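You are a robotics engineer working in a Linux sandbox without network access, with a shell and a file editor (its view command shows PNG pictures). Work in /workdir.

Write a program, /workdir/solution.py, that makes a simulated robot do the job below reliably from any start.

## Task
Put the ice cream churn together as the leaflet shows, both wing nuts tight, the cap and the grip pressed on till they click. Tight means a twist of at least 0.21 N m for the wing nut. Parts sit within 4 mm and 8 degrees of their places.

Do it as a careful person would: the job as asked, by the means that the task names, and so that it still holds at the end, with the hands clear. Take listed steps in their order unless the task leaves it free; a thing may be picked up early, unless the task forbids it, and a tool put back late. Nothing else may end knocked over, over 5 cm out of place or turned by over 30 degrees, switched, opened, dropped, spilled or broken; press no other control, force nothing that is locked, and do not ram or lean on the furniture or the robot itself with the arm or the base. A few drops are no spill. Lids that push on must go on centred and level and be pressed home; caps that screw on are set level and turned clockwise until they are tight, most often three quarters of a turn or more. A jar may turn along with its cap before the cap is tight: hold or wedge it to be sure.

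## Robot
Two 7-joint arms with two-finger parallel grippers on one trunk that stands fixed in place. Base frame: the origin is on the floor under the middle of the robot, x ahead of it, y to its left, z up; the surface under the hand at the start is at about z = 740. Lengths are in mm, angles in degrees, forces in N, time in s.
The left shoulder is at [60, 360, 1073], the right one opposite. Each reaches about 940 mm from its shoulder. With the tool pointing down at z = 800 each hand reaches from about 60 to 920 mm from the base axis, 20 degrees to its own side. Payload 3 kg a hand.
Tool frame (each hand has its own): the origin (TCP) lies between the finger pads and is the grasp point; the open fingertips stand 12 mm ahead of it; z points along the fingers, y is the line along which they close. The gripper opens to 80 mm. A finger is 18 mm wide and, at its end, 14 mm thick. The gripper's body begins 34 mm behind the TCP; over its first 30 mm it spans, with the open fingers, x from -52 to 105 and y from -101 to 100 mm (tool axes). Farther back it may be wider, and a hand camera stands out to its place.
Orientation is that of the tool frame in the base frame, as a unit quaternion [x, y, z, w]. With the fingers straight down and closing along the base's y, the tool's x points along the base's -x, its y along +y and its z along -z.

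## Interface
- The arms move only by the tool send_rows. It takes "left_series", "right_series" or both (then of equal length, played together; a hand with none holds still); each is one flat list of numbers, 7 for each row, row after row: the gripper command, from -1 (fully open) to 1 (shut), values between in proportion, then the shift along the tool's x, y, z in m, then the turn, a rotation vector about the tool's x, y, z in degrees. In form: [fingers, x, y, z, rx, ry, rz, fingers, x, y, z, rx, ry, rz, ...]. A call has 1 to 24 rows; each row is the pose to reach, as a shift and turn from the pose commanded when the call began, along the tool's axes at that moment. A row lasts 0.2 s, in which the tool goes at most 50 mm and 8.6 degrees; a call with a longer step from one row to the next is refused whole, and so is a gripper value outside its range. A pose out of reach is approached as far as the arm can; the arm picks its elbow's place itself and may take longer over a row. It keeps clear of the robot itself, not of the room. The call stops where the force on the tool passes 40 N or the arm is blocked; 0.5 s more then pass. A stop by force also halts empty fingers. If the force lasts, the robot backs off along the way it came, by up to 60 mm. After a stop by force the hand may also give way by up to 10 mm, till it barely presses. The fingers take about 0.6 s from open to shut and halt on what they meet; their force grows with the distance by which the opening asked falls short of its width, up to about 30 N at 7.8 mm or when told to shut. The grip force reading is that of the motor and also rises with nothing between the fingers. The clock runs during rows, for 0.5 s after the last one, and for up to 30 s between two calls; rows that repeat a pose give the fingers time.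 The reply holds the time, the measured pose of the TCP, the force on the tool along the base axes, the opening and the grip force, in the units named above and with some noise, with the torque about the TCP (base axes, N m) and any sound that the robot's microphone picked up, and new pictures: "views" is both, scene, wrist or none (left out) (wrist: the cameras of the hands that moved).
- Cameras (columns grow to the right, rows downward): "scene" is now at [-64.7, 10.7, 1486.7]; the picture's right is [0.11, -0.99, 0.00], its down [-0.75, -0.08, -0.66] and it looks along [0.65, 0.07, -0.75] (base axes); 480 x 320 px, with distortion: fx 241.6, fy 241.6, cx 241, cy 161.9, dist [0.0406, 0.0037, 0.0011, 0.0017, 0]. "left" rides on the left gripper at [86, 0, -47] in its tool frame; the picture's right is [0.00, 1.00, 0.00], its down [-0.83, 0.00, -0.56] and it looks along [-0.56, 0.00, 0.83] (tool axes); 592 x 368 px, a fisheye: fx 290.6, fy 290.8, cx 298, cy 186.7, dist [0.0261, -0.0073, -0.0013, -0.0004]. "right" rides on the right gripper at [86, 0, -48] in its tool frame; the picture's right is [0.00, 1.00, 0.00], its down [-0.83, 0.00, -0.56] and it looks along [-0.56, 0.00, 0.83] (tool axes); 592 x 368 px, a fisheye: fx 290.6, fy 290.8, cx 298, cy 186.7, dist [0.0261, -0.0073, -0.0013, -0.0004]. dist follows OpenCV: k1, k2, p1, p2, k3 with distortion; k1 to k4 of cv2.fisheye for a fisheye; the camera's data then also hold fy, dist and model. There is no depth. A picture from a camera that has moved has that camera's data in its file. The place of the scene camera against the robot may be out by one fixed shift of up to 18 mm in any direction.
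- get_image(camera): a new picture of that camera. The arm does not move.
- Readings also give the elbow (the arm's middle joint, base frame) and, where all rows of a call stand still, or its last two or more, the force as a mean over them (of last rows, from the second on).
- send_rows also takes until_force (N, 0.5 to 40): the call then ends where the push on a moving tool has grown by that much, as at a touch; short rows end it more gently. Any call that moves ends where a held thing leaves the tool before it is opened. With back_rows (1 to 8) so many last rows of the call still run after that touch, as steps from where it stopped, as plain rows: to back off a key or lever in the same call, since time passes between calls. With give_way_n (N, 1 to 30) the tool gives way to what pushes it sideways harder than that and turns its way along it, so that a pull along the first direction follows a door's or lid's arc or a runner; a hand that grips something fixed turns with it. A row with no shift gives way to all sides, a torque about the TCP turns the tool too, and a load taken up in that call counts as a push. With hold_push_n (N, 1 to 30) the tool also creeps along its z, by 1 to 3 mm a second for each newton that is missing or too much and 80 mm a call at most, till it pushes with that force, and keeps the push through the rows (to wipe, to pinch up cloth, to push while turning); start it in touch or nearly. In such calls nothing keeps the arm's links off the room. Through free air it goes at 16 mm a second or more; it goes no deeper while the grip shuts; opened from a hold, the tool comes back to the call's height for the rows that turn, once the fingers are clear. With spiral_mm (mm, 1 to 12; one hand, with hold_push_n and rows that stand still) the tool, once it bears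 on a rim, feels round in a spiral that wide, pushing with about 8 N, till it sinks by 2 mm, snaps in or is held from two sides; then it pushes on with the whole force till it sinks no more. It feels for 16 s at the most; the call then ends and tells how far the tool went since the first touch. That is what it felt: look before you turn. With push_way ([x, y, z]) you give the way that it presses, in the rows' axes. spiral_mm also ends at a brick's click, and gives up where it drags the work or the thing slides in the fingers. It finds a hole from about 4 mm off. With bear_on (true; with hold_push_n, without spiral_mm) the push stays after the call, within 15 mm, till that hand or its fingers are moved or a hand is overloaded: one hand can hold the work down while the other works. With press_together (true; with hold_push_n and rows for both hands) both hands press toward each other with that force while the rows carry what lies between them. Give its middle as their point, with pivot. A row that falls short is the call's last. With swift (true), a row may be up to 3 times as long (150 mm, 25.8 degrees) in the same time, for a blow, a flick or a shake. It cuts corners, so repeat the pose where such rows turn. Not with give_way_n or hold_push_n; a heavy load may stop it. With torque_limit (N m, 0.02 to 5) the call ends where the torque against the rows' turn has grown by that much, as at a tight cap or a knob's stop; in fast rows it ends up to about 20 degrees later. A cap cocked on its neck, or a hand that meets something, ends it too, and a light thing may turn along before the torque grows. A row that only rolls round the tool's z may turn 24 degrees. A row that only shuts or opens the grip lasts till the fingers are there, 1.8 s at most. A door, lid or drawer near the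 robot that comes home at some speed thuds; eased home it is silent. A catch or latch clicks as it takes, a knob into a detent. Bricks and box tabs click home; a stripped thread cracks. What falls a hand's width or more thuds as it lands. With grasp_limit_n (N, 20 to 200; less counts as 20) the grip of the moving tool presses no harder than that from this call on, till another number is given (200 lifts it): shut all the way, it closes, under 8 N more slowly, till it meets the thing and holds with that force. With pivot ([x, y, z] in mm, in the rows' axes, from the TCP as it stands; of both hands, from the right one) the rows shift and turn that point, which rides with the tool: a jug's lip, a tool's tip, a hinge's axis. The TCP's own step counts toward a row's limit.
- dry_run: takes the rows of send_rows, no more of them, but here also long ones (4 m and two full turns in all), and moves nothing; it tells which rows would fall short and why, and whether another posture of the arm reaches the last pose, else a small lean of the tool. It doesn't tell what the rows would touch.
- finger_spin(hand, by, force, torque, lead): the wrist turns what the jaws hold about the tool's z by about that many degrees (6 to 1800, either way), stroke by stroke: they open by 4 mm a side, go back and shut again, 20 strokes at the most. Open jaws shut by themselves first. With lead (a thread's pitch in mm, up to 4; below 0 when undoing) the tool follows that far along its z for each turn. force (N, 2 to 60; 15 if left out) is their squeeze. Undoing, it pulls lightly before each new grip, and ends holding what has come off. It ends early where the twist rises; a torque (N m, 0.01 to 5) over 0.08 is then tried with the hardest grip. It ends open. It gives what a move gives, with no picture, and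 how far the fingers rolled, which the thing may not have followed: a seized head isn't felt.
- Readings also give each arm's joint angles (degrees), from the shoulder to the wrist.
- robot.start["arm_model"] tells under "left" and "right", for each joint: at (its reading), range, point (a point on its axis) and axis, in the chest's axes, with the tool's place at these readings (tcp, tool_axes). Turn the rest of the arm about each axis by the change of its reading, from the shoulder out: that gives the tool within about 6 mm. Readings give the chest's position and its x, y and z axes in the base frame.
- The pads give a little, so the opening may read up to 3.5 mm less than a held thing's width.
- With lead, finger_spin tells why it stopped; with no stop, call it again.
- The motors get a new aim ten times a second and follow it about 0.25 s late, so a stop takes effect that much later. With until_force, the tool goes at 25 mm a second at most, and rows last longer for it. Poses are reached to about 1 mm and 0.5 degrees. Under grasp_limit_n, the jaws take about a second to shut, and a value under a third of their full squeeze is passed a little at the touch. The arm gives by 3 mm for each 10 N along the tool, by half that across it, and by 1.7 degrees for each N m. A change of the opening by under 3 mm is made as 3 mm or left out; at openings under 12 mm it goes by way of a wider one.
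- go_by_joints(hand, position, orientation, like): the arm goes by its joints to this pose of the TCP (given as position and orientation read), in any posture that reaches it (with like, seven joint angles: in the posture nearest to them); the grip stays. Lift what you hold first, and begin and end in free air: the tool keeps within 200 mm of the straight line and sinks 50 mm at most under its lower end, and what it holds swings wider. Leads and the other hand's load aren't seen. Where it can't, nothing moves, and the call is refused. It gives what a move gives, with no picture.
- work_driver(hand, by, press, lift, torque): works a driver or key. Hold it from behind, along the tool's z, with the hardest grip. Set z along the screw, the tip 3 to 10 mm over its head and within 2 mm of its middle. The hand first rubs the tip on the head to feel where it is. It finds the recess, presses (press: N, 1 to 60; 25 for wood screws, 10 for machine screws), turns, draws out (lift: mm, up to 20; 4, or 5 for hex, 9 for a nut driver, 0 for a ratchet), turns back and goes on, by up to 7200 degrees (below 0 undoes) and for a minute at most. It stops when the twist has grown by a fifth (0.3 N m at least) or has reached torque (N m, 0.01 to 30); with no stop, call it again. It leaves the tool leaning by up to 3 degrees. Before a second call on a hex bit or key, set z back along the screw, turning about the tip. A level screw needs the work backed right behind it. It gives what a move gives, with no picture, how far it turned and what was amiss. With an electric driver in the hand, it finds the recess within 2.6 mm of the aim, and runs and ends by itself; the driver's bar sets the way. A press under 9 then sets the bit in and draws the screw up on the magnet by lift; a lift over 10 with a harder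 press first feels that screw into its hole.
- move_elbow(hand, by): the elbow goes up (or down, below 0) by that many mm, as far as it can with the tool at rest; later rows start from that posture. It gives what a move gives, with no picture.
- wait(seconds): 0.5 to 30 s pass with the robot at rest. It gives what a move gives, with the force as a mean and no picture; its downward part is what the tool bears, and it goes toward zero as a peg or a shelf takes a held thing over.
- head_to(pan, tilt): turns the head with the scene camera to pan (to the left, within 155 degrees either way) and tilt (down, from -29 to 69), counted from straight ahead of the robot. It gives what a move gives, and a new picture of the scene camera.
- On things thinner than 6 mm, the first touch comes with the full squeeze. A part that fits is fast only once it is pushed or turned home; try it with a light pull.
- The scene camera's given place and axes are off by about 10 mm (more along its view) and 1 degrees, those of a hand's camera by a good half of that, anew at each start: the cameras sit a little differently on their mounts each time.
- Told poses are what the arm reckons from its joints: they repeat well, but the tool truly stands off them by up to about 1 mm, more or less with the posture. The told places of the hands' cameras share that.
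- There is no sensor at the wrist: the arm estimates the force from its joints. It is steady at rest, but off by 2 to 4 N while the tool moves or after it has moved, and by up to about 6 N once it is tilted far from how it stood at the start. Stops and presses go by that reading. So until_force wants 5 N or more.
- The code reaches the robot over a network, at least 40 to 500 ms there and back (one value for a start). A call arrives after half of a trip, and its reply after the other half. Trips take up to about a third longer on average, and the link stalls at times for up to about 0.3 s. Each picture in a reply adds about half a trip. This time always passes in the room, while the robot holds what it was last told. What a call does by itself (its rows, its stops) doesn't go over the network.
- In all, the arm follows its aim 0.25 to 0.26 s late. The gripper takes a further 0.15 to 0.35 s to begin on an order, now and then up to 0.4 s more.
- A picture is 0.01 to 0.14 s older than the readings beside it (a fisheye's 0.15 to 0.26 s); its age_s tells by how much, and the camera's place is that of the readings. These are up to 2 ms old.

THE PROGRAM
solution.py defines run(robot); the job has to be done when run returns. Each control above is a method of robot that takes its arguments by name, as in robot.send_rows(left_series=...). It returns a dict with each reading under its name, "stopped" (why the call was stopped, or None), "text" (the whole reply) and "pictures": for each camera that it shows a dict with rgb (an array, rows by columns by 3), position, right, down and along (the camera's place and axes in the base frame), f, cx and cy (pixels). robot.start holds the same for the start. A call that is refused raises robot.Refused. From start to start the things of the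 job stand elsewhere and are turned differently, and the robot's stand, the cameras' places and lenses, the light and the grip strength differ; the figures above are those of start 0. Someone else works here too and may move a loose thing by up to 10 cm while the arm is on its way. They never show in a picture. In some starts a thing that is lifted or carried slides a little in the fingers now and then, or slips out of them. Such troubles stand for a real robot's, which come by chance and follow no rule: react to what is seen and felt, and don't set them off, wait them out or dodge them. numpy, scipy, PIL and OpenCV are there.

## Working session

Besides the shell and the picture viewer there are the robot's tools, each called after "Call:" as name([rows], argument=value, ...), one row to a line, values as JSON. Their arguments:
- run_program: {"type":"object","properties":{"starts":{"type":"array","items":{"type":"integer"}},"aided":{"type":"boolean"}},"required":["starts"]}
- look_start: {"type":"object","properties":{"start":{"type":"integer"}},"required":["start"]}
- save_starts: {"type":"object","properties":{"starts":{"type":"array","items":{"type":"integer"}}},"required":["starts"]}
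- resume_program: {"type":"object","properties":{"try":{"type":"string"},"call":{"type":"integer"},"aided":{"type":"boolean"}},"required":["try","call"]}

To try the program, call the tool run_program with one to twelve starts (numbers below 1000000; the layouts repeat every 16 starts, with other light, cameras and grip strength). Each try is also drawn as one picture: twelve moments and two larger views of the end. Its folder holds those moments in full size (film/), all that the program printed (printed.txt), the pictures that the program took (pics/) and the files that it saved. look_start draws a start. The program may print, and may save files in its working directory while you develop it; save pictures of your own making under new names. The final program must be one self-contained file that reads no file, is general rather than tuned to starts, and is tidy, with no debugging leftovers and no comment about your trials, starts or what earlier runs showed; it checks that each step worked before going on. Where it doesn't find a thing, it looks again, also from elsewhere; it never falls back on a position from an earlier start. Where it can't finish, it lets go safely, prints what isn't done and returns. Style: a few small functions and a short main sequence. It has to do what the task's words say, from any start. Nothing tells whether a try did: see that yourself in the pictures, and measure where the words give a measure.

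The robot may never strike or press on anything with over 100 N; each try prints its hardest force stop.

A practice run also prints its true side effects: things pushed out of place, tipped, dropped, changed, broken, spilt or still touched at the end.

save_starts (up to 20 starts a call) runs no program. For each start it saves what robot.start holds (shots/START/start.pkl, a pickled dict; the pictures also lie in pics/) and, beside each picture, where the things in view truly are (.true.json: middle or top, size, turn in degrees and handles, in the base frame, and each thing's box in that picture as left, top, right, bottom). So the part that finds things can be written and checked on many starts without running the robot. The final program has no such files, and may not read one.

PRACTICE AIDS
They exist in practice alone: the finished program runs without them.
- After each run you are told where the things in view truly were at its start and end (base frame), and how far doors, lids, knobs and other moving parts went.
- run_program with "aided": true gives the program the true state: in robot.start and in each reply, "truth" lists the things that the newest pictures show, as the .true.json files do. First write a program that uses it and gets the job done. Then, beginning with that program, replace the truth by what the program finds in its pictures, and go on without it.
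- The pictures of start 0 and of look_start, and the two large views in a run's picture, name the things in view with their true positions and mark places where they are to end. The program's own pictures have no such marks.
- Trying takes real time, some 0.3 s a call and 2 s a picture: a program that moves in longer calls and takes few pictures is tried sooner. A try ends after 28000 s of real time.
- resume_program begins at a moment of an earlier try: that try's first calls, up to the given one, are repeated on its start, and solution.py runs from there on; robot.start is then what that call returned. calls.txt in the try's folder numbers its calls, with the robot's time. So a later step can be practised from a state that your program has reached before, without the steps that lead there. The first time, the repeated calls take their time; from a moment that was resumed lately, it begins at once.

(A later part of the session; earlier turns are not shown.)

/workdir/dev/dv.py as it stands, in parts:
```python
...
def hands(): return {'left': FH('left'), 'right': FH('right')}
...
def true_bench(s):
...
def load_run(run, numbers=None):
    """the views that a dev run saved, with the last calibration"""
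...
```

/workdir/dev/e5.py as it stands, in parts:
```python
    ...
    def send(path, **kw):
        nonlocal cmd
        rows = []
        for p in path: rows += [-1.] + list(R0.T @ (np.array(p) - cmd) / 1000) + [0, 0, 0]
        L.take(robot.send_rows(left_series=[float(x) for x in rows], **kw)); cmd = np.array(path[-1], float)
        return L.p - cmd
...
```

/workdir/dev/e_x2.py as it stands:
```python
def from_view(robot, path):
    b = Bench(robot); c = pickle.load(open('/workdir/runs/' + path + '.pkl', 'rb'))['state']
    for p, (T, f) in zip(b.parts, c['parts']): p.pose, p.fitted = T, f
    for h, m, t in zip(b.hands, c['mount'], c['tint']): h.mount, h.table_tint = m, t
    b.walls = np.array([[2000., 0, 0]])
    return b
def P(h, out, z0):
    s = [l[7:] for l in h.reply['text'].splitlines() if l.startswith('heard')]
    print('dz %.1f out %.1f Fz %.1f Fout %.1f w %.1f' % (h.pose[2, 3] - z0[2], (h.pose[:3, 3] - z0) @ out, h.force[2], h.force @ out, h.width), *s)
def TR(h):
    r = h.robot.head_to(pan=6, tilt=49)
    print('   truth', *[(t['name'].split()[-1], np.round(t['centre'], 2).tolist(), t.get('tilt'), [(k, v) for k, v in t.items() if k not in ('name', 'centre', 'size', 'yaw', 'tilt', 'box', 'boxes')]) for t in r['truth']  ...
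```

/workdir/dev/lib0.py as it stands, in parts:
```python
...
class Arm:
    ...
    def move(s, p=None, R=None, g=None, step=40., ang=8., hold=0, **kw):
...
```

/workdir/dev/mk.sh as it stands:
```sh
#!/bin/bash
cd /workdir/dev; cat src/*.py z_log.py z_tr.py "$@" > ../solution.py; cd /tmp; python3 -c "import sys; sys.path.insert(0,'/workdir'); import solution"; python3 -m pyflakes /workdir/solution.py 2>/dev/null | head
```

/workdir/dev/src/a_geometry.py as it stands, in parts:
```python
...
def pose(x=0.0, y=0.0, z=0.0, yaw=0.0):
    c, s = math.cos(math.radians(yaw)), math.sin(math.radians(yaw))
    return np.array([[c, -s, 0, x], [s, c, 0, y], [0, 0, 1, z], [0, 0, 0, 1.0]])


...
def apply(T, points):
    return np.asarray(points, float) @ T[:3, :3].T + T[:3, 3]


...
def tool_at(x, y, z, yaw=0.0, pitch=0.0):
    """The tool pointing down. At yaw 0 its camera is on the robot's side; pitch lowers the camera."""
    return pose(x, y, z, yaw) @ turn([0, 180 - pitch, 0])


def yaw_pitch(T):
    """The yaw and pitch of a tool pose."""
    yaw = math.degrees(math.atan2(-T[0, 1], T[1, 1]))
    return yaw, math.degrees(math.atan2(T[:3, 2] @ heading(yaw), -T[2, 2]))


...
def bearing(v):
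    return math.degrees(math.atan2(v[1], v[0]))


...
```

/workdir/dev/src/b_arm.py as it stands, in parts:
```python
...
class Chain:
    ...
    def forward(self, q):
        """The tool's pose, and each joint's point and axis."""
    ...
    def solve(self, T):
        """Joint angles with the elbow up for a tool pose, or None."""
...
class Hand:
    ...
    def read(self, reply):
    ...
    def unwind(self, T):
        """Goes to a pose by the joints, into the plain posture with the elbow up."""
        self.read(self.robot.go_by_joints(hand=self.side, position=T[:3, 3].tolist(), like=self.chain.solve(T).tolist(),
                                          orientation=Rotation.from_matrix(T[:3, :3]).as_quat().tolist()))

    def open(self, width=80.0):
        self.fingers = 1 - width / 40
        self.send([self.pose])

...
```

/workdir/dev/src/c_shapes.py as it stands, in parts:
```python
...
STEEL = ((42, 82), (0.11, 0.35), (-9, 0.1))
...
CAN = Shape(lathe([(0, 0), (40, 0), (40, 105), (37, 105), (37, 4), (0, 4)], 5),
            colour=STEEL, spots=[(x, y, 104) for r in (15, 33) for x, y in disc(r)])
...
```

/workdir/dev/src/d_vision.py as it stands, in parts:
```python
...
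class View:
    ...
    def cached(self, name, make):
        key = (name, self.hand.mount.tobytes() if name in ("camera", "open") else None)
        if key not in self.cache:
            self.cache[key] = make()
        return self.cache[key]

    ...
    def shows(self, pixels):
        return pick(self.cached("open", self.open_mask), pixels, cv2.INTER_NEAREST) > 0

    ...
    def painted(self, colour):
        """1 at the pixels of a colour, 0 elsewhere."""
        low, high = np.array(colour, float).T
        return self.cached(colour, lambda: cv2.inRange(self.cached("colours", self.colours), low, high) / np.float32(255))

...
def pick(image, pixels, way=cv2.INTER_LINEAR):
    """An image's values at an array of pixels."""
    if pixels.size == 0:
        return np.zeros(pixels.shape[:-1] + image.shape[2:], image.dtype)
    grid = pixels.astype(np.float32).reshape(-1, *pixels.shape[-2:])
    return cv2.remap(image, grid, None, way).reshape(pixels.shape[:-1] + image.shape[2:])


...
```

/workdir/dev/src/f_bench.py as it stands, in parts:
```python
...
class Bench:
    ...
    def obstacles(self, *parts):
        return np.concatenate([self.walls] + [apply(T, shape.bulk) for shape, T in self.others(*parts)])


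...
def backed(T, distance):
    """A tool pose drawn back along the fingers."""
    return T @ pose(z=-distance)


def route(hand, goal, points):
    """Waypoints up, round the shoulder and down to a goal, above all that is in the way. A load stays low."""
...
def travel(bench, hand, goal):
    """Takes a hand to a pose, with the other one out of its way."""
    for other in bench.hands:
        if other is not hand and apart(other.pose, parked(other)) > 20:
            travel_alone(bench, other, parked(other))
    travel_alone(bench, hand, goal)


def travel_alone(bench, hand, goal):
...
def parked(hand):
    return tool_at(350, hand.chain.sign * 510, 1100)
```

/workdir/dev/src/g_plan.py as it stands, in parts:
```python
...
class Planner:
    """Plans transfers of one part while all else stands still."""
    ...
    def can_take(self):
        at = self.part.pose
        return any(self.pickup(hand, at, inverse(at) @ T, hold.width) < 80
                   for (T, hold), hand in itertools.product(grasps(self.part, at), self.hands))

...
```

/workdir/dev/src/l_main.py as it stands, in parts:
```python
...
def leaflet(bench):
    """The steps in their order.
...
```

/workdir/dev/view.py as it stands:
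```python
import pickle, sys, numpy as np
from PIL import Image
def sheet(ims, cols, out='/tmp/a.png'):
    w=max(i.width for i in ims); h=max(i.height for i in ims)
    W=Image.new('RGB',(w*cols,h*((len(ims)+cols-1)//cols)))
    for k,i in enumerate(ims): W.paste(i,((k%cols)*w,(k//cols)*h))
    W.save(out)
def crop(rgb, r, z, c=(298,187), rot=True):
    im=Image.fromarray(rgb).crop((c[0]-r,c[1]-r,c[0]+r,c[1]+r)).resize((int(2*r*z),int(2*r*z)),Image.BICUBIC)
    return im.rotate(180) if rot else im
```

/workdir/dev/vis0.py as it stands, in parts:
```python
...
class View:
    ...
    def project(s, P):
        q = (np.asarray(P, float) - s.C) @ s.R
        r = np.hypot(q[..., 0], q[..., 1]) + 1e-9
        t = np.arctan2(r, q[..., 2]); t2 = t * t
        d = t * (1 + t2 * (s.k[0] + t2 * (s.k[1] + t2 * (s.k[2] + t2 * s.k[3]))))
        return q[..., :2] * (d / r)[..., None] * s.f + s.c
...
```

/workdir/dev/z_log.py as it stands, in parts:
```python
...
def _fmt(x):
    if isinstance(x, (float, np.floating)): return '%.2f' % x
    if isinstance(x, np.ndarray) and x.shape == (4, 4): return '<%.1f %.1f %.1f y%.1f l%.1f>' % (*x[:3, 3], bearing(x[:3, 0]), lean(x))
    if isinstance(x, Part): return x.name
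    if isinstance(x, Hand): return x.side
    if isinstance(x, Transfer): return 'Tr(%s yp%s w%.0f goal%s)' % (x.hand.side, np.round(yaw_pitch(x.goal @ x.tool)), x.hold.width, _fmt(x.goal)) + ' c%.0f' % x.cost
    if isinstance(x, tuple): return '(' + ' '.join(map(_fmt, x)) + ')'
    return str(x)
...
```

Call:
resume_program(try="024_start17", call=645, aided=true)

```text
start 17: the program ran to its end; ended at 1419 s after 22 calls; force stops 0; side effects: none; picture: runs/030_start17/film.png
truly, at the start (base frame, mm): churn tub middle [626.0, 102.0, 822.0], turned -90.0 degrees; cream can middle [689.0, 321.0, 792.0], turned -168.0 degrees; churn dasher middle [775.0, 468.0, 824.0], turned -63.0 degrees; can lid middle [525.0, 304.0, 752.0], turned 95.0 degrees; churn yoke middle [502.0, -129.0, 746.0], turned -45.0 degrees; bearing bush middle [475.0, 156.0, 750.0], turned -13.0 degrees; churn crank middle [614.0, -287.0, 759.0], turned -11.0 degrees; wing nut middle [766.0, -139.0, 746.0], turned 83.0 degrees; wing nut middle [715.0, -74.0, 746.0], turned 106.0 degrees; shaft cap middle [727.0, -225.0, 748.0], turned -30.0 degrees; crank grip middle [870.0, -275.0, 752.0], turned 155.0 degrees; leaflet middle [904.0, 175.0, 873.0], turned -86.0 degrees
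truly, at the end (base frame, mm): churn tub middle [633.0, 99.0, 822.0], turned -102.0 degrees; cream can middle [634.0, 100.0, 806.0], turned -180.0 degrees; can lid middle [634.0, 100.0, 865.0], turned 83.0 degrees; churn yoke middle [633.0, 99.0, 886.0], turned -102.0 degrees; bearing bush middle [634.0, 99.0, 890.0], turned -20.0 degrees; churn crank middle [628.0, 71.0, 918.0], turned -103.0 degrees; wing nut middle [613.0, 6.0, 902.0], turned 178.0 degrees; wing nut middle [653.0, 192.0, 902.0], turned -153.0 degrees; shaft cap middle [634.0, 99.0, 928.0], turned -14.0 degrees; crank grip middle [621.0, 41.0, 926.0], turned -117.0 degrees; leaflet middle [904.0, 175.0, 873.0], turned -86.0 degrees
touch [ 0.2 -0.7  1.3]
Fg 2.9 Fc -2.4 dz 0.0 out 0.0 Fz 1.3 Fout 0.8 w 46.6
Fg 2.4 Fc 1.4 dz 0.1 out -0.8 Fz 4.6 Fout 3.0 w 46.5
Fg 4.1 Fc 4.3 dz -0.1 out -0.7 Fz 9.2 Fout 2.7 w 46.4
Fg 4.2 Fc 8.0 dz -0.2 out -0.7 Fz 13.0 Fout 2.7 w 46.4
Fg 6.7 Fc 9.3 dz -0.4 out -0.7 Fz 16.8 Fout 1.9 w 46.3
Fg 6.8 Fc 11.0 dz -0.4 out -0.6 Fz 18.6 Fout 1.6 w 46.4
Fg 7.6 Fc 13.9 dz -0.7 out -0.2 Fz 22.3 Fout 1.5 w 46.4
Fg 9.5 Fc 15.9 dz -0.7 out -0.3 Fz 26.2 Fout 2.7 w 46.2
Fg 10.6 Fc 18.7 dz -0.8 out -0.3 Fz 30.1 Fout 2.6 w 46.2
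Fg 10.8 Fc 22.6 dz -0.9 out -0.1 Fz 34.2 Fout 2.8 w 46.2
Fg 12.6 Fc 20.5 dz -1.1 out 0.1 Fz 33.9 Fout 3.8 w 46.2
Fg 16.4 Fc 18.7 dz -1.4 out 0.6 Fz 35.9 Fout 4.5 w 46.1
Fg 17.5 Fc 17.4 dz -1.7 out 1.2 Fz 35.7 Fout 3.5 w 46.3
Fg 16.6 Fc 18.4 dz -1.9 out 1.7 Fz 35.8 Fout 3.3 w 46.3
Fg 17.2 Fc 17.6 dz -2.2 out 1.9 Fz 35.6 Fout 5.7 w 46.4 snap
dz 9.9 out -1.5 Fz -0.8 Fout -0.2 w 46.6
   truth ('crank', [628.0, 71.0, 918.0], 3, [('foot_top_z', [897.0, 939.0])]) ('cap', [634.0, 99.0, 928.0], 1, [('foot_top_z', [919.0, 936.0])]) ('grip', [621.0, 41.0, 926.0], 3, [('foot_top_z', [905.0, 946.0])])
```

```bash
cd /workdir/runs; awk '$1>=700 && $1<=905' 024_start26/log.txt | cut -c1-200 | grep -v 'measure_load\|find_again' | head -40; cat 025_start3/log.txt | cut -c1-150 | head -14
```

```text
721 #310 v82 approach wing nut -> False <568.2 -84.2 747.8 y-94.3 l100.0>
721 #310 v82 take wing nut -> False w 45.60
721 #310 v82 plan wing nut <568.2 -84.2 747.8 y-94.3 l100.0> (Tr(left yp[150.   0.] w33 goal<544.1 -169.9 748.2 y60.0 l100.0>) c253 False)
749 #313 v83 approach wing nut -> False <546.4 -143.1 748.0 y-122.9 l100.0>
749 #313 v83 take wing nut -> False w 45.60
749 #313 v83 plan wing nut <546.4 -143.1 748.0 y-122.9 l100.0> (Tr(left yp[-60.   0.] w33 goal<594.2 -166.3 748.2 y30.0 l100.0>) c231 False)
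787 #320 v86 approach wing nut -> True <547.3 -143.6 748.8 y-124.3 l100.0>
792 #323 v87 take wing nut -> True w 31.70
804 #328 v88    > send_rows in row 13 (left hand): the force on the tool changed by as much as was asked  F [-0.5 -0.8  0.6] z 753.00
811 #330 v88 set_down left -> None
811 #330 v88 plan wing nut <594.2 -166.3 748.2 y30.0 l100.0> (Tr(right yp[ 30. -50.] w33 goal<601.1 -168.9 742.7 y-60.0 l20.0>) c171 False)
839 #339 v91 approach wing nut -> True <592.6 -166.9 748.2 y30.0 l100.0>
844 #342 v92 take wing nut -> True w 31.70
844 #343 v92    > send_rows  the right forearm leant on something, up to 19 N F [-0.8  0.5  0.1] z 784.00
850 #344 v92    > send_rows  the right forearm leant on something, up to 17 N F [-1.   0.  -0.3] z 794.80
852 #346 v93    > send_rows in row 1 (right hand): the arm was blocked (forearm on something outside) the right forearm leant on something, up to 46 N|hardest press of base, trunk or arm so far: 46 N|
854 #347 v93    > send_rows  the right forearm leant on something, up to 32 N|hardest press of base, trunk or arm so far: 46 N|stops so far: 1 F [0.  1.2 1.3] z 777.20
859 #348 v93    > send_rows in row 16 (right hand): the arm was blocked (forearm on something outside) the right forearm leant on something, up to 47 N|hardest press of base, trunk or arm so far: 47 N
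863 #349 v93    > send_rows  the right forearm leant on something, up to 5 N|hardest press of base, trunk or arm so far: 47 N|stops so far: 2 F [-0.4 -0.2  1.1] z 774.30
865 #350 v93    > send_rows  right hand out of reach, approached as far as the arm can: row 2 (row 2: the arm is stretched; short by 16.0 mm and 0.0 degrees)|hardest press of base, trunk or arm so far
866 #350 v93 set_down right -> None
866 #350 v93 plan wing nut <601.1 -168.9 740.0 y-60.0 l0.0> (Tr(left yp[-28.   0.] w33 goal<618.0 201.8 891.5 y62.1 l0.0>) c16 True)
866 #351 v93    > send_rows  hardest press of base, trunk or arm so far: 47 N|stops so far: 2 F [-0.8  0.4  2.6] z 1100.70
873 #352 v93    > send_rows  hardest press of base, trunk or arm so far: 47 N|stops so far: 2 F [ 0.5  1.6 -0.3] z 961.50
880 #353 v93    > send_rows  hardest press of base, trunk or arm so far: 47 N|stops so far: 2 F [ 0.5  0.6 -0.4] z 861.70
882 #354 v93    > send_rows  hardest press of base, trunk or arm so far: 47 N|stops so far: 2 F [ 0.6  0.  -0.4] z 861.40
883 #354 v94 approach wing nut -> False <620.5 -162.7 748.1 y-60.3 l100.0>
883 #354 v94 take wing nut -> False w 44.90
883 #354 v94 plan wing nut <620.5 -162.7 748.1 y-60.3 l100.0> (Tr(right yp[ 30. -50.] w33 goal<603.6 -172.4 742.7 y120.0 l20.0>) c199 False)
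883 #355 v94    > send_rows  hardest press of base, trunk or arm so far: 47 N|stops so far: 2 F [-3.  -0.3 -1.8] z 1022.70
892 #356 v94    > send_rows  hardest press of base, trunk or arm so far: 47 N|stops so far: 2 F [-1.7  0.6  0.2] z 1099.10
894 #357 v94    > send_rows  hardest press of base, trunk or arm so far: 47 N|stops so far: 2 F [-0.6 -0.2  0.3] z 963.10
900 #358 v94    > send_rows  right hand out of reach, approached as far as the arm can: row 13 (row 13: joint 1 at its end (1 is at the shoulder); short by 17.0 mm and 5.0 degrees)|hardest press of ba
904 #359 v94    > send_rows  right hand out of reach, approached as far as the arm can: row 1 (row 1: joint 1 at its end (1 is at the shoulder); short by 27.0 mm and 0.0 degrees)|hardest press of base
905 #360 v94    > go_by_joints  hardest press of base, trunk or arm so far: 47 N|stops so far: 2 F [-1.4  0.7  0. ] z 1099.70
7 #2 v-1 parked [-12. -43. -13. 152. -10.  71. -18.] plain [-27. -42.   0. 152.  -0.  70. -27.] elbow off [-25. -55.  -5.]
15 #4 v-1 hover [  27.   28.  -21.  110.   42.   64. -139.] plain [   3.   26.    5.  112.   30.   58. -132.] elbow off [-5. 53. -4.]
16 #5 v-1 grasp [  30.   35.  -17.  113.   50.   55. -143.] plain [   7.   34.    7.  115.   35.   47. -134.] elbow off [-14.  62.  -5.]
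23 #7 v-1 put [ 50.  65. -44.  70.  24. 108. -25.] plain [ 23.  55.  -1.  71.  -6. 104.  -7.] elbow off [-39.  85. -35.]
23 #8 v-1    > send_rows  right hand out of reach, approached as far as the arm can: row 3 (row 3: the arm is stretched; short by 31.0 mm and 0.0 degr
25 #8 v-1 back [ 32.  79. -37.  25.  24. 129. -16.] plain [ 23.  72.  -1.  33.  -6. 125.  -9.] elbow off [ -0.   3. -25.]
25 #9 v-1    > send_rows  right hand out of reach, approached as far as the arm can: row 2 (row 2: the arm is stretched; short by 10.0 mm and 0.0 degr
26 #10 v-1    > send_rows  right hand out of reach, approached as far as the arm can: row 1 (row 1: the arm is stretched; short by 20.0 mm and 0.0 deg
33 #12 v-1 parked [-26. -42.  -1. 152.  -1.  70. -26.] plain [-27. -42.   0. 152.  -0.  70. -27.] elbow off [-3. -4.  0.]
41 #14 v-1 hover [  -4.   47.   -0.   73.   22.   82. -142.] plain [  -7.   47.    3.   74.   19.   81. -140.] elbow off [ 1.  8. -1.]
42 #15 v-1 grasp [  -2.   49.    1.   85.   23.   68. -143.] plain [  -4.   49.    4.   85.   21.   68. -142.] elbow off [ 1.  7. -0.]
47 #17 v-1    > send_rows  right hand out of reach, approached as far as the arm can: row 5 (row 5: the arm is stretched; short by 2.0 mm and 5.0 degr
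49 #17 v-1 put [ 16.  79. -27.  28.  15. 118. -18.] plain [  9.  75.  -1.  33.  -7. 115. -12.] elbow off [ -1.   5. -17.]
49 #18 v-1    > send_rows  right hand out of reach, approached as far as the arm can: row 1 (row 1: the arm is stretched; short by 32.0 mm and 0.0 deg
```

```bash
cd /workdir/dev; cat > e19.py <<'EOF'
def J(h, tag):
    q = h.chain.solve(h.pose); e = h.chain.forward(q)[1][3] if q is not None else 0
    print(tag, h.pose[:3, 3].round(), np.round(yaw_pitch(h.pose)), h.joints.round(), 'plain', q if q is None else q.round(), 'elbow', np.round(h.reply[h.side + '_elbow']))
def run(robot):
    b = from_view(robot, '024_start26/v088'); h = b.hands[1]; print(h.chain.low, h.chain.high, _fmt(b.tub.pose))
    J(h, 'parked'); h.fingers = 1 - 46 / 40
    T = tool_at(592.6, -166.9, 755, 120, 30)
    for W in route(h, backed(T, 100), b.obstacles())[::4] + [backed(T, 100)]:
        h.move(W); J(h, 'way')
    t = h.reply['time_s']; h.unwind(h.pose); J(h, 'unwound'); print(h.reply['time_s'] - t, h.reply['text'][-200:])
EOF
./mk.sh e_x2.py e19.py
```

```text
(no output)
```

Call:
resume_program(try="024_start26", call=330)

```text
start 26: the program crashed; ended at 822 s after 6 calls; force stops 1, the hardest at 44 N; side effects: none; picture: runs/031_start26/film.png
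truly, at the start (base frame, mm): churn tub middle [619.0, 112.0, 822.0], turned -81.0 degrees; cream can middle [779.0, 7.0, 792.0], turned 100.0 degrees; churn dasher middle [770.0, 345.0, 824.0], turned 71.0 degrees; can lid middle [457.0, 265.0, 752.0], turned 85.0 degrees; churn yoke middle [456.0, -109.0, 746.0], turned 95.0 degrees; bearing bush middle [800.0, 169.0, 750.0], turned 42.0 degrees; churn crank middle [463.0, 69.0, 759.0], turned -7.0 degrees; wing nut middle [671.0, -199.0, 746.0], turned 69.0 degrees; wing nut middle [558.0, -84.0, 746.0], turned -94.0 degrees; shaft cap middle [747.0, 145.0, 748.0], turned 47.0 degrees; crank grip middle [810.0, -158.0, 752.0], turned 119.0 degrees
truly, at the end (base frame, mm): churn tub middle [622.0, 107.0, 822.0], turned -87.0 degrees; cream can middle [623.0, 107.0, 806.0], turned 40.0 degrees; churn dasher middle [623.0, 108.0, 842.0], turned 2.0 degrees; can lid middle [622.0, 107.0, 865.0], turned 58.0 degrees; churn yoke middle [623.0, 107.0, 886.0], turned 93.0 degrees; bearing bush middle [800.0, 169.0, 750.0], turned 42.0 degrees; churn crank middle [463.0, 69.0, 759.0], turned -7.0 degrees; wing nut middle [627.0, 12.0, 902.0], turned -75.0 degrees; wing nut middle [599.0, -176.0, 746.0], turned 30.0 degrees; shaft cap middle [747.0, 145.0, 748.0], turned 47.0 degrees; crank grip middle [810.0, -158.0, 752.0], turned 119.0 degrees; rock salt packet middle [1000.0, -370.0, 825.0], turned -99.0 degrees; leaflet middle [945.0, 103.0, 873.0], turned -91.0 degrees
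[-164.  -99. -164.    6. -164.  -33. -209.] [164.  99. 164. 174. 164. 179. 119.] <621.6 106.9 739.8 y-87.9 l0.0>
parked [ 349. -510. 1098.] [0. 0.] [-19. -42.  -8. 153.  -5.  70. -23.] plain [-28. -42.  -0. 153.   0.  69. -28.] elbow [ -88. -321. 1361.]
way [ 349. -510. 1098.] [0. 0.] [-19. -42.  -8. 153.  -5.  70. -23.] plain [-28. -42.  -0. 153.   0.  69. -28.] elbow [ -88. -321. 1361.]
way [ 443. -465. 1025.] [34.  9.] [ -3. -27. -14. 154.   0.  46. -51.] plain [-18. -26.   1. 154.   9.  47. -58.] elbow [ -11. -377. 1391.]
way [ 530. -386.  961.] [69. 17.] [ 16.  -5. -22. 143.  24.  40. -94.] plain [-10.  -5.   3. 143.  26.  41. -96.] elbow [ 115. -377. 1395.]
way [ 595. -276.  962.] [103.  26.] [  19.   10.  -17.  123.   34.   58. -122.] plain [  -2.   10.    5.  123.   30.   56. -120.] elbow [ 195. -340. 1370.]
way [ 619. -216.  856.] [118.  33.] [-52.  57.  64. 112. -24.  54. -97.] plain [   1.   30.    6.  111.   33.   57. -135.] elbow [ 295. -538. 1213.]
Traceback (most recent call last):
  File "solution.py", line 1797, in run
    t = h.reply['time_s']; h.unwind(h.pose); J(h, 'unwound'); print(h.reply['time_s'] - t, h.reply['text'][-200:])
                           ~~~~~~~~^^^^^^^^
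  File "solution.py", line 242, in unwind
    self.read(self.robot.go_by_joints(hand=self.side, position=T[:3, 3].tolist(), like=self.chain.solve(T).tolist(),
              ~~~~~~~~~~~~~~~~~~~~~~~^^^^^^^^^^^^^^^^^^^^^^^^^^^^^^^^^^^^^^^^^^^^^^^^^^^^^^^^^^^^^^^^^^^^^^^^^^^^^^^
  File "solution.py", line 1707, in g
    r = f(**k); _CALLS[0] += 1; _LAST[0] = r
Refused: it found no way there; nothing moved
```

```bash
cd /workdir/runs; cat 031_start26/log.txt | cut -c1-400; ls 031_start26 031_start26/film; tail -4 031_start26/calls.txt
```

```text
818 #5 v-1    > send_rows in row 4 (left hand): the force on the tool passed its limit at 44 N (the readings are from after the  stops so far: 1, the hardest at 44 N F [0.5 2.1 5.7] z 855.80
031_start26:
calls.txt
film
film.png
log.txt
printed.txt
solution.py

031_start26/film:
00_0s.png
01_27s.png
02_62s.png
03_113s.png
04_149s.png
05_192s.png
06_259s.png
07_321s.png
08_400s.png
09_496s.png
10_647s.png
11_822s.png
332 813.9 s send_rows
333 815.7 s send_rows
334 817.5 s send_rows
335 821.9 s send_rows
```

View /workdir/runs/031_start26/film.png

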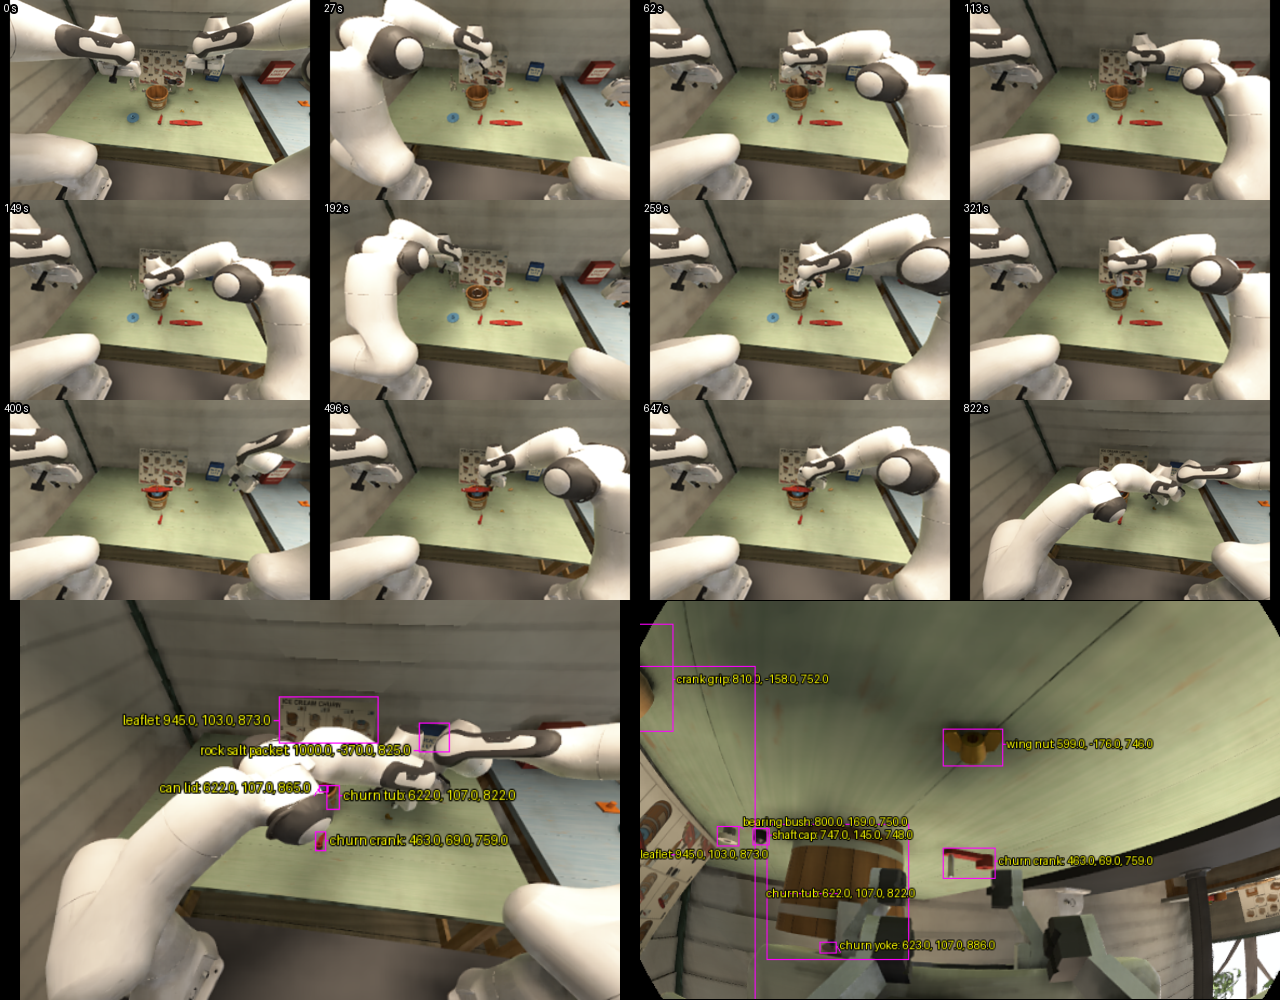

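```bash
cd /workdir/dev; cat > e19.py <<'EOF'
def J(h, tag):
    q = h.chain.solve(h.pose); e = h.chain.forward(q)[1][3] if q is not None else 0
    print(tag, h.pose[:3, 3].round(), np.round(yaw_pitch(h.pose)), h.joints.round(), 'plain', q if q is None else q.round(), 'elbow', np.round(h.reply[h.side + '_elbow']), 'LEANT' * ('leant' in h.reply['text']))
def run(robot):
    b = from_view(robot, '024_start26/v088'); h = b.hands[1]
    travel_alone(b, b.hands[0], parked(b.hands[0])); h.fingers = 1 - 46 / 40
    T = tool_at(592.6, -166.9, 757, 120, 30)
    travel(b, h, backed(T, 100)); J(h, 'hover')
    h.move(T); J(h, 'grasp')
    goal = tool_at(601, -180, 800, 30, -50); R = route(h, goal, b.obstacles())
    for W in R[::2] + [goal]:
        h.move(W, step=20); J(h, 'way')
EOF
./mk.sh e_x2.py e19.py
```

```text
(no output)
```

Call:
resume_program(try="024_start26", call=330)

```text
start 26: the program ran to its end; ended at 841 s after 11 calls; force stops 0; side effects: none; picture: runs/032_start26/film.png
truly, at the start (base frame, mm): churn tub middle [619.0, 112.0, 822.0], turned -81.0 degrees; cream can middle [779.0, 7.0, 792.0], turned 100.0 degrees; churn dasher middle [770.0, 345.0, 824.0], turned 71.0 degrees; can lid middle [457.0, 265.0, 752.0], turned 85.0 degrees; churn yoke middle [456.0, -109.0, 746.0], turned 95.0 degrees; bearing bush middle [800.0, 169.0, 750.0], turned 42.0 degrees; churn crank middle [463.0, 69.0, 759.0], turned -7.0 degrees; wing nut middle [671.0, -199.0, 746.0], turned 69.0 degrees; wing nut middle [558.0, -84.0, 746.0], turned -94.0 degrees; shaft cap middle [747.0, 145.0, 748.0], turned 47.0 degrees; crank grip middle [810.0, -158.0, 752.0], turned 119.0 degrees
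truly, at the end (base frame, mm): churn tub middle [622.0, 107.0, 822.0], turned -87.0 degrees; cream can middle [623.0, 107.0, 806.0], turned 40.0 degrees; can lid middle [622.0, 107.0, 865.0], turned 58.0 degrees; churn yoke middle [623.0, 107.0, 886.0], turned 93.0 degrees; churn crank middle [463.0, 69.0, 759.0], turned -7.0 degrees; wing nut middle [627.0, 12.0, 902.0], turned -75.0 degrees; wing nut middle [599.0, -176.0, 746.0], turned 30.0 degrees; crank grip middle [810.0, -158.0, 752.0], turned 119.0 degrees; leaflet middle [945.0, 103.0, 873.0], turned -91.0 degrees; rock salt packet middle [1000.0, -370.0, 825.0], turned -99.0 degrees
hover [ 617. -211.  843.] [120.  30.] [  18.   31.  -11.  111.   40.   59. -139.] plain [   3.   30.    6.  111.   31.   55. -134.] elbow [ 286. -302. 1302.] 
grasp [ 593. -167.  758.] [120.  30.] [  19.   39.   -5.  112.   46.   48. -142.] plain [   6.   39.    8.  113.   35.   44. -136.] elbow [ 312. -281. 1266.] 
way [ 592. -166.  818.] [120.  30.] [  21.   32.   -8.  114.   43.   53. -138.] plain [   7.   32.    7.  115.   34.   49. -133.] elbow [ 284. -287. 1299.] 
way [ 596. -170.  818.] [94.  7.] [ 39.  28. -19. 123.  31.  31. -99.] plain [ 16.  27.   3. 124.  12.  28. -87.] elbow [ 248. -244. 1313.] 
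way [ 597. -174.  819.] [ 69. -16.] [ 58.  38. -38. 114.  15.  47. -56.] plain [ 24.  31.  -3. 114. -14.  47. -36.] elbow [ 233. -178. 1282.] 
way [ 600. -178.  827.] [ 43. -39.] [ 54.  54. -40.  88.  16.  85. -32.] plain [ 24.  45.  -2.  88. -11.  85. -15.] elbow [ 274. -155. 1210.] 
way [ 602. -179.  801.] [ 30. -50.] [ 44.  66. -37.  67.  19. 105. -23.] plain [ 22.  59.  -1.  68.  -6. 102.  -8.] elbow [ 320. -175. 1141.] 
way [ 601. -180.  800.] [ 30. -50.] [ 44.  66. -37.  68.  19. 105. -22.] plain [ 22.  59.  -1.  68.  -6. 103.  -7.] elbow [ 320. -175. 1141.]
```

```bash
cd /workdir/dev; python3 - <<'EOF'
s=open('e19.py').read()
s=s[:s.index("    travel_alone")]+"    J(h, 'now'); J(b.hands[0], 'left'); h.fingers = 1.0; h.send([h.pose]); J(h, 'now'); print([l for l in h.reply['text'].splitlines() if 'allow' in l or 'leant' in l])\n"
open('e20.py','w').write(s)
EOF
./mk.sh e_x2.py e20.py; sed -n '331,345p' ../runs/024_start26/calls.txt | tr '\n' ';'
```

```text
331 818.3 s send_rows;332 820.9 s send_rows;333 826.9 s send_rows;334 829.7 s send_rows;335 830.7 s send_rows;336 834.1 s send_rows;337 835.1 s send_rows;338 838.1 s send_rows;339 839.1 s send_rows;340 841.3 s send_rows;341 842.7 s send_rows;342 843.8 s send_rows;343 849.9 s send_rows;344 851.0 s send_rows;345 852.0 s send_rows;
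```

Call:
resume_program(try="024_start26", call=343)

```text
start 26: the program ran to its end; ended at 851 s after 1 calls; force stops 0; side effects: churn nut is still touched; churn nut is still touched; picture: runs/033_start26/film.png
truly, at the start (base frame, mm): churn tub middle [619.0, 112.0, 822.0], turned -81.0 degrees; cream can middle [779.0, 7.0, 792.0], turned 100.0 degrees; churn dasher middle [770.0, 345.0, 824.0], turned 71.0 degrees; can lid middle [457.0, 265.0, 752.0], turned 85.0 degrees; churn yoke middle [456.0, -109.0, 746.0], turned 95.0 degrees; bearing bush middle [800.0, 169.0, 750.0], turned 42.0 degrees; churn crank middle [463.0, 69.0, 759.0], turned -7.0 degrees; wing nut middle [671.0, -199.0, 746.0], turned 69.0 degrees; wing nut middle [558.0, -84.0, 746.0], turned -94.0 degrees; shaft cap middle [747.0, 145.0, 748.0], turned 47.0 degrees; crank grip middle [810.0, -158.0, 752.0], turned 119.0 degrees
truly, at the end (base frame, mm): churn tub middle [629.0, 92.0, 822.0], turned -57.0 degrees; cream can middle [628.0, 91.0, 807.0], turned 71.0 degrees; can lid middle [628.0, 90.0, 865.0], turned 89.0 degrees; churn yoke middle [629.0, 92.0, 886.0], turned 123.0 degrees; churn crank middle [463.0, 69.0, 759.0], turned -7.0 degrees; wing nut middle [601.0, -170.0, 777.0], turned -60.0 degrees; crank grip middle [810.0, -158.0, 752.0], turned 119.0 degrees; leaflet middle [945.0, 103.0, 873.0], turned -91.0 degrees; rock salt packet middle [1000.0, -370.0, 825.0], turned -99.0 degrees
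now [ 607. -166.  784.] [ 30. -50.] [ 44.  70. -37.  62.  22. 106. -22.] plain [ 23.  63.  -1.  63.  -6. 103.  -7.] elbow [ 325. -175. 1119.] LEANT
left [ 350.  510. 1100.] [-0. -0.] [ 15. -52. -35. 151. -27.  77.  -2.] plain [-27. -42.   0. 152.  -0.  70. -27.] elbow [-126.  458. 1323.] LEANT
now [ 608. -166.  784.] [ 30. -50.] [ 44.  70. -37.  62.  22. 106. -22.] plain [ 23.  63.  -1.  63.  -6. 103.  -7.] elbow [ 325. -175. 1119.] LEANT
["right joints allow a turn about the tool's z of: [150.0, -210.0]", 'the right forearm leant on something, up to 17 N']
```

```bash
cd /workdir/dev; awk '$1>=80' ../runs/024_start25/log.txt | cut -c1-130 | head -24; python3 sv.py 420 3 024_25/20 21 22 23 24 26
```

```text
80 #31 v13 find -> None
80 #31 v13 CHECKPOINT survey real 142
80 #31 v13 roomier_place -> <630.6 83.6 740.0 y173.6 l0.0>
80 #31 v13 plan tub <650.6 118.3 740.0 y173.6 l0.0> (Tr(left yp[-51.   0.] w10 goal<630.6 83.6 740.0 y173.6 l0.0>) c3 True)
120 #35 v14 find_again tub -> True <649.7 117.6 740.2 y173.6 l0.0>
130 #39 v16 approach tub -> True <649.7 117.7 740.4 y173.6 l0.0>
134 #42 v17 measure_load left -> 0.26 [0.12, -76.05, 118.54, -0.22, 0.26, 135.27]
134 #42 v17 take tub -> True w 10.80
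134 #42 v17 fetch tub -> Tr(left yp[-51.   0.] w10 goal<630.6 83.6 740.0 y173.6 l0.0>) c3
137 #44 v18 measure_load left -> 0.25 [2.94, -75.23, 125.35, 2.68, 2.17, 135.08]
137 #45 v18    > send_rows in row 1 (left hand): the force on the tool changed by as much as was asked  F [  0.4   0.3 -10.7] z 88
139 #46 v18    > send_rows in row 4 (left hand): the force on the tool changed by as much as was asked  F [  1.    0.9 -10. ] z 88
143 #48 v18 set_down left -> None
143 #48 v18 plan can <802.3 344.2 740.1 y0.4 l0.0> (Tr(left yp[-51.  -0.] w3 goal<630.6 83.6 754.0 y-36.4 l0.0>) c7 True)
148 #50 v19 find_again can -> True <802.0 342.6 739.8 y0.4 l0.0>
154 #53 v20 approach can -> False <802.0 342.6 739.8 y0.4 l0.0>
154 #53 v20 take can -> False w 15.60
154 #53 v20 plan can <802.0 342.6 739.8 y0.4 l0.0> (Tr(left yp[-51.   0.] w3 goal<630.6 83.6 754.0 y-6.4 l0.0>) c9 True)
158 #55 v21 find_again can -> False <735.9 348.3 739.6 y0.4 l0.0>
158 #55 v21 approach can -> False <735.9 348.3 739.6 y0.4 l0.0>
158 #55 v21 take can -> False w 15.60
158 #55 v21 plan can <735.9 348.3 739.6 y0.4 l0.0> (Tr(left yp[-51.   0.] w3 goal<630.6 83.6 754.0 y-36.4 l0.0>) c7 True)
206 #74 v29    > send_rows  left hand out of reach, approached as far as the arm can: row 7 (row 7: the arm is stretched; short by
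245 #89 v34    > send_rows  right hand out of reach, approached as far as the arm can: row 7 (row 7: the arm is stretched; short b
```

View /tmp/a.png

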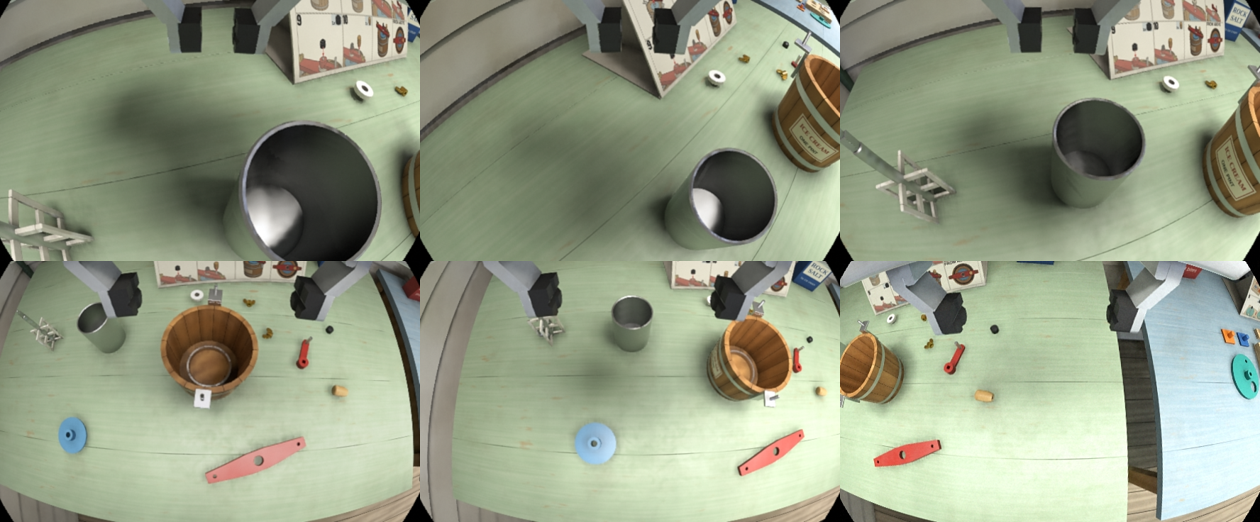

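```bash
cd /workdir/dev; cat > t_can.py <<'EOF'
from dv import *
rows=[]
for run in sorted(glob.glob('/workdir/runs/02[34]_start*')):
    run=run.split('/')[-1]; V,H,b=load_run(run,set(range(0,26)))
    T=next((v.poses[4] for v in V.values() if v.poses[4] is not None),None); out=[]
    for k,v in V.items():
        if k>14 and run!='024_start25': break
        if run=='024_start25' and k>=20: T=pose(736,348.5,740)
        px=v.project(apply(T,CAN.spots)); s=v.shows(px)
        if s.mean()<0.9: continue
        c=pick(v.cached('colours',v.colours),px)
        out.append((pick(v.painted(STEEL),px).mean(),np.median(c[:,1]),np.median(c[:,2]),((c[:,2]<-0.3)|(pick(v.painted(STEEL),px)>0.5)).mean()))
    o=np.array(out); print(run,len(o),'steel',np.percentile(o[:,0],[0,50]).round(2),'sat',np.percentile(o[:,1],[0,50,100]).round(2),'light',np.percentile(o[:,2],[0,50,100]).round(2),'union',np.percentile(o[:,3],[0,50]).round(2))
EOF
python3 t_can.py
```

```text
023_start0 9 steel [0.9 1. ] sat [0.17 0.18 0.19] light [-1.01 -0.87 -0.69] union [0.96 1.  ]
023_start11 7 steel [0.98 0.99] sat [0.18 0.2  0.22] light [-1.03 -0.85 -0.41] union [0.98 1.  ]
023_start2 12 steel [0.83 0.97] sat [0.17 0.19 0.2 ] light [-1.11 -0.82 -0.52] union [0.92 0.99]
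023_start5 12 steel [0.82 0.97] sat [0.18 0.2  0.2 ] light [-0.84 -0.76 -0.56] union [0.92 1.  ]
024_start16 13 steel [0.86 1.  ] sat [0.17 0.18 0.2 ] light [-0.97 -0.86 -0.63] union [0.92 1.  ]
024_start17 10 steel [0.66 0.89] sat [0.15 0.17 0.18] light [-1.03 -0.83 -0.42] union [0.94 1.  ]
024_start19 8 steel [0.84 0.93] sat [0.19 0.19 0.2 ] light [-0.72 -0.68 -0.51] union [0.94 1.  ]
024_start20 2 steel [0.87 0.9 ] sat [0.16 0.16 0.16] light [-0.9  -0.76 -0.61] union [0.9  0.95]
024_start22 9 steel [0.88 0.92] sat [0.17 0.19 0.21] light [-0.95 -0.76 -0.5 ] union [0.9  0.92]
024_start23 10 steel [0.9 1. ] sat [0.16 0.17 0.2 ] light [-1.09 -0.87 -0.36] union [1. 1.]
024_start25 16 steel [0.08 0.96] sat [0.05 0.15 0.18] light [-1.32 -0.93 -0.19] union [0.48 1.  ]
024_start26 14 steel [0.74 0.92] sat [0.16 0.17 0.19] light [-1.08 -0.85 -0.65] union [0.96 1.  ]
```

```bash
cd /workdir/dev; cat > t_x.py <<'EOF'
from dv import *
for s in (3,9):
    b=true_bench(s); print(s,[(p.name.split()[-1],p.pose[:2,3].round().tolist(),round(bearing(p.pose[:3,0]))) for p in b.parts])
    steps=leaflet(b); stood=[st.part.pose for st in steps]
    print('  now  ',[st.part.name for st in steps if not Planner(b,st.part).can_take()])
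    bad=[]
    for st in steps:
        if not Planner(b,st.part).can_take(): bad.append(st.part.name)
        st.part.pose=st.host.pose@pose(st.x,0,st.z)
    print('  later',bad)
EOF
python3 t_x.py; python3 sv.py 600 2 024_19/1 024_25/0
```

```text
3 [('tub', [715.0, 212.0], -85), ('lid', [597.0, 453.0], -2), ('yoke', [571.0, -283.0], -103), ('crank', [587.0, -66.0], -58), ('can', [914.0, 255.0], 168), ('nut', [879.0, 67.0], -127), ('nut', [582.0, 99.0], 73), ('grip', [689.0, -192.0], 53), ('bush', [807.0, 385.0], 95), ('dasher', [795.0, 524.0], -131), ('cap', [877.0, -294.0], 47)]
  now   ['wing nut']
  later ['wing nut']
9 [('tub', [650.0, 118.0], 174), ('lid', [493.0, 422.0], 53), ('yoke', [457.0, -1.0], 109), ('crank', [673.0, -118.0], -20), ('can', [802.0, 343.0], 148), ('nut', [742.0, -48.0], 147), ('nut', [830.0, 1.0], 84), ('grip', [601.0, -235.0], 170), ('bush', [849.0, 134.0], -8), ('dasher', [749.0, 546.0], 98), ('cap', [776.0, -223.0], -24)]
  now   []
  later ['bush']
```

View /tmp/a.png

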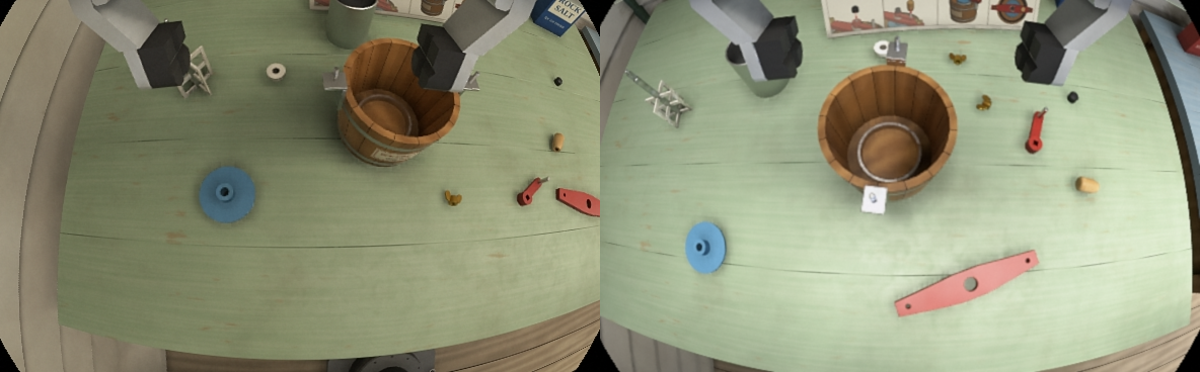

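```bash
cd /workdir/runs; awk '$1>=690' 024_start23/log.txt | cut -c1-170 | grep -v 'find_again\|approach wing\|changed by as much' | sed 's/^[0-9]* #[0-9]* //' | head -50; grep measure_load 024_start23/log.txt | awk '$1<690 {printf "%s ", $7}'
```

```text
v91 measure_load right -> 0.82 [-14.76, -0.12, 5.45, -75.72, -76.13, 65.33]
v91 take wing nut -> True w 31.50
v91    > send_rows in row 18 (right hand): the held thing left the tool  F [ 0.6 -0.3  0.5] z 793.20
v91 set_down FAILED the wing nut slipped out of the fingers
v91 fetch FAILED the wing nut slipped out of the fingers
v93 find -> None
v93 plan wing nut <687.6 -30.3 748.0 y-146.2 l100.0> (Tr(right yp[-30.   0.] w33 goal<664.1 -241.9 748.2 y60.0 l100.0>) c250 False)
v97 measure_load right -> 0.74 [17.04, 0.09, 3.9, -76.63, 76.64, -64.9]
v97 take wing nut -> True w 31.70
v97    > send_rows in row 5 (right hand): the held thing left the tool  F [-1.6  1.4  1.2] z 787.60
v97 set_down FAILED the wing nut slipped out of the fingers
v97 fetch FAILED the wing nut slipped out of the fingers
v99 find -> None
v99 plan wing nut <681.2 -31.8 748.2 y-124.1 l100.0> (Tr(left yp[-60.   0.] w33 goal<618.2 -94.3 748.2 y30.0 l100.0>) c226 False)
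v103 measure_load left -> 0.67 [14.96, -0.35, 4.1, -77.26, 75.6, -63.51]
v103 take wing nut -> True w 31.70
v104 measure_load left -> 0.77 [15.01, -0.23, 4.12, -77.47, 75.52, -63.46]
v104 set_down left -> None
v104 plan wing nut <618.2 -94.3 748.2 y30.0 l100.0> (Tr(right yp[ 30. -50.] w33 goal<601.1 -192.9 742.7 y-60.0 l20.0>) c170 False)
v108 measure_load right -> 0.72 [-8.22, 0.1, 12.93, -54.1, -54.41, 77.81]
v108 take wing nut -> True w 31.50
v109 measure_load right -> 0.84 [-8.03, -0.56, 13.25, -53.75, -54.45, 77.76]
v109    > send_rows  right hand out of reach, approached as far as the arm can: row 1 (row 1: joint 1, 2 at its end (1 is at the shoulder); short by 31.0 mm and 
v109 set_down right -> None
v109 plan wing nut <601.1 -192.9 740.0 y-60.0 l0.0> (Tr(left yp[-52.   0.] w33 goal<650.1 135.1 891.9 y37.9 l0.0>) c17 True)
v113 measure_load left -> 0.89 [0.07, -0.34, 20.12, 0.06, -0.08, -89.91]
v113 take wing nut -> True w 31.60
v113 fetch wing nut -> Tr(left yp[-52.   0.] w33 goal<650.1 135.1 891.9 y37.9 l0.0>) c17
v114 measure_load left -> 0.19 [0.05, -0.39, 20.09, 0.07, -0.06, -89.86]
v115 measure_load left -> 0.18 [0.01, -0.38, 20.05, 0.07, -0.05, -89.86]
v116 measure_load left -> 0.31 [-3.59, -0.09, 21.19, 5.05, -5.0, -89.45]
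v116 sight left tub -> <649.9 133.9 891.5 y38.0 l0.0> tub <555.8 120.7 739.8 y-172.0 l0.0>
v116 steer left -> None off -0.11 0.33 14.2 [0.2 0.2 1.6]
v116    > send_rows in row 4 (left hand): it sank and bears again, or is held from two sides the left tool went since the first touch: [1.5, -2.3, -7.1] F [-0.1 
v116 slide_on left -> True off 1.94 -1.72 1.5 [-0.1  1.2  3.8]
0.83 0.83 0.68 0.76 0.74 0.78 0.76 0.78 0.80 0.61 0.78 0.83 0.75 0.82 0.82 0.81 0.78 0.78 0.81 0.80 0.79 0.85 0.87 0.85 0.82 0.77 
```

```bash
cd /workdir/dev; python3 sv.py 300 4 024_23/nut0@:113 nut1@:113 nut1@:114 nut1@:116 108 109 114 116; grep -n "v11[0-3]" ../runs/024_start23/log.txt | cut -c1-140 | head; sed -n '/^ *1[0-9][0-9] /p' /dev/null; tail -3 ../runs/024_start23/log.txt | cut -c1-200
```

```text
166:923 #399 v110 find_again wing nut -> True <603.5 -191.1 740.0 y-59.8 l0.0>
167:931 #403 v112 approach wing nut -> True <603.6 -190.7 740.3 y-59.6 l0.0>
168:935 #406 v113 measure_load left -> 0.89 [0.07, -0.34, 20.12, 0.06, -0.08, -89.91]
169:935 #406 v113 take wing nut -> True w 31.60
170:935 #406 v113 fetch wing nut -> Tr(left yp[-52.   0.] w33 goal<650.1 135.1 891.9 y37.9 l0.0>) c17
968 #424 v116    > send_rows in row 4 (left hand): the force on the tool changed by as much as was asked  F [-1.9  0.4  2.2] z 921.40
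970 #425 v116    > send_rows in row 4 (left hand): it sank and bears again, or is held from two sides the left tool went since the first touch: [1.5, -2.3, -7.1] F [-0.1  1.2  3.8] z 914.30
978 #425 v116 slide_on left -> True off 1.94 -1.72 1.5 [-0.1  1.2  3.8]
```

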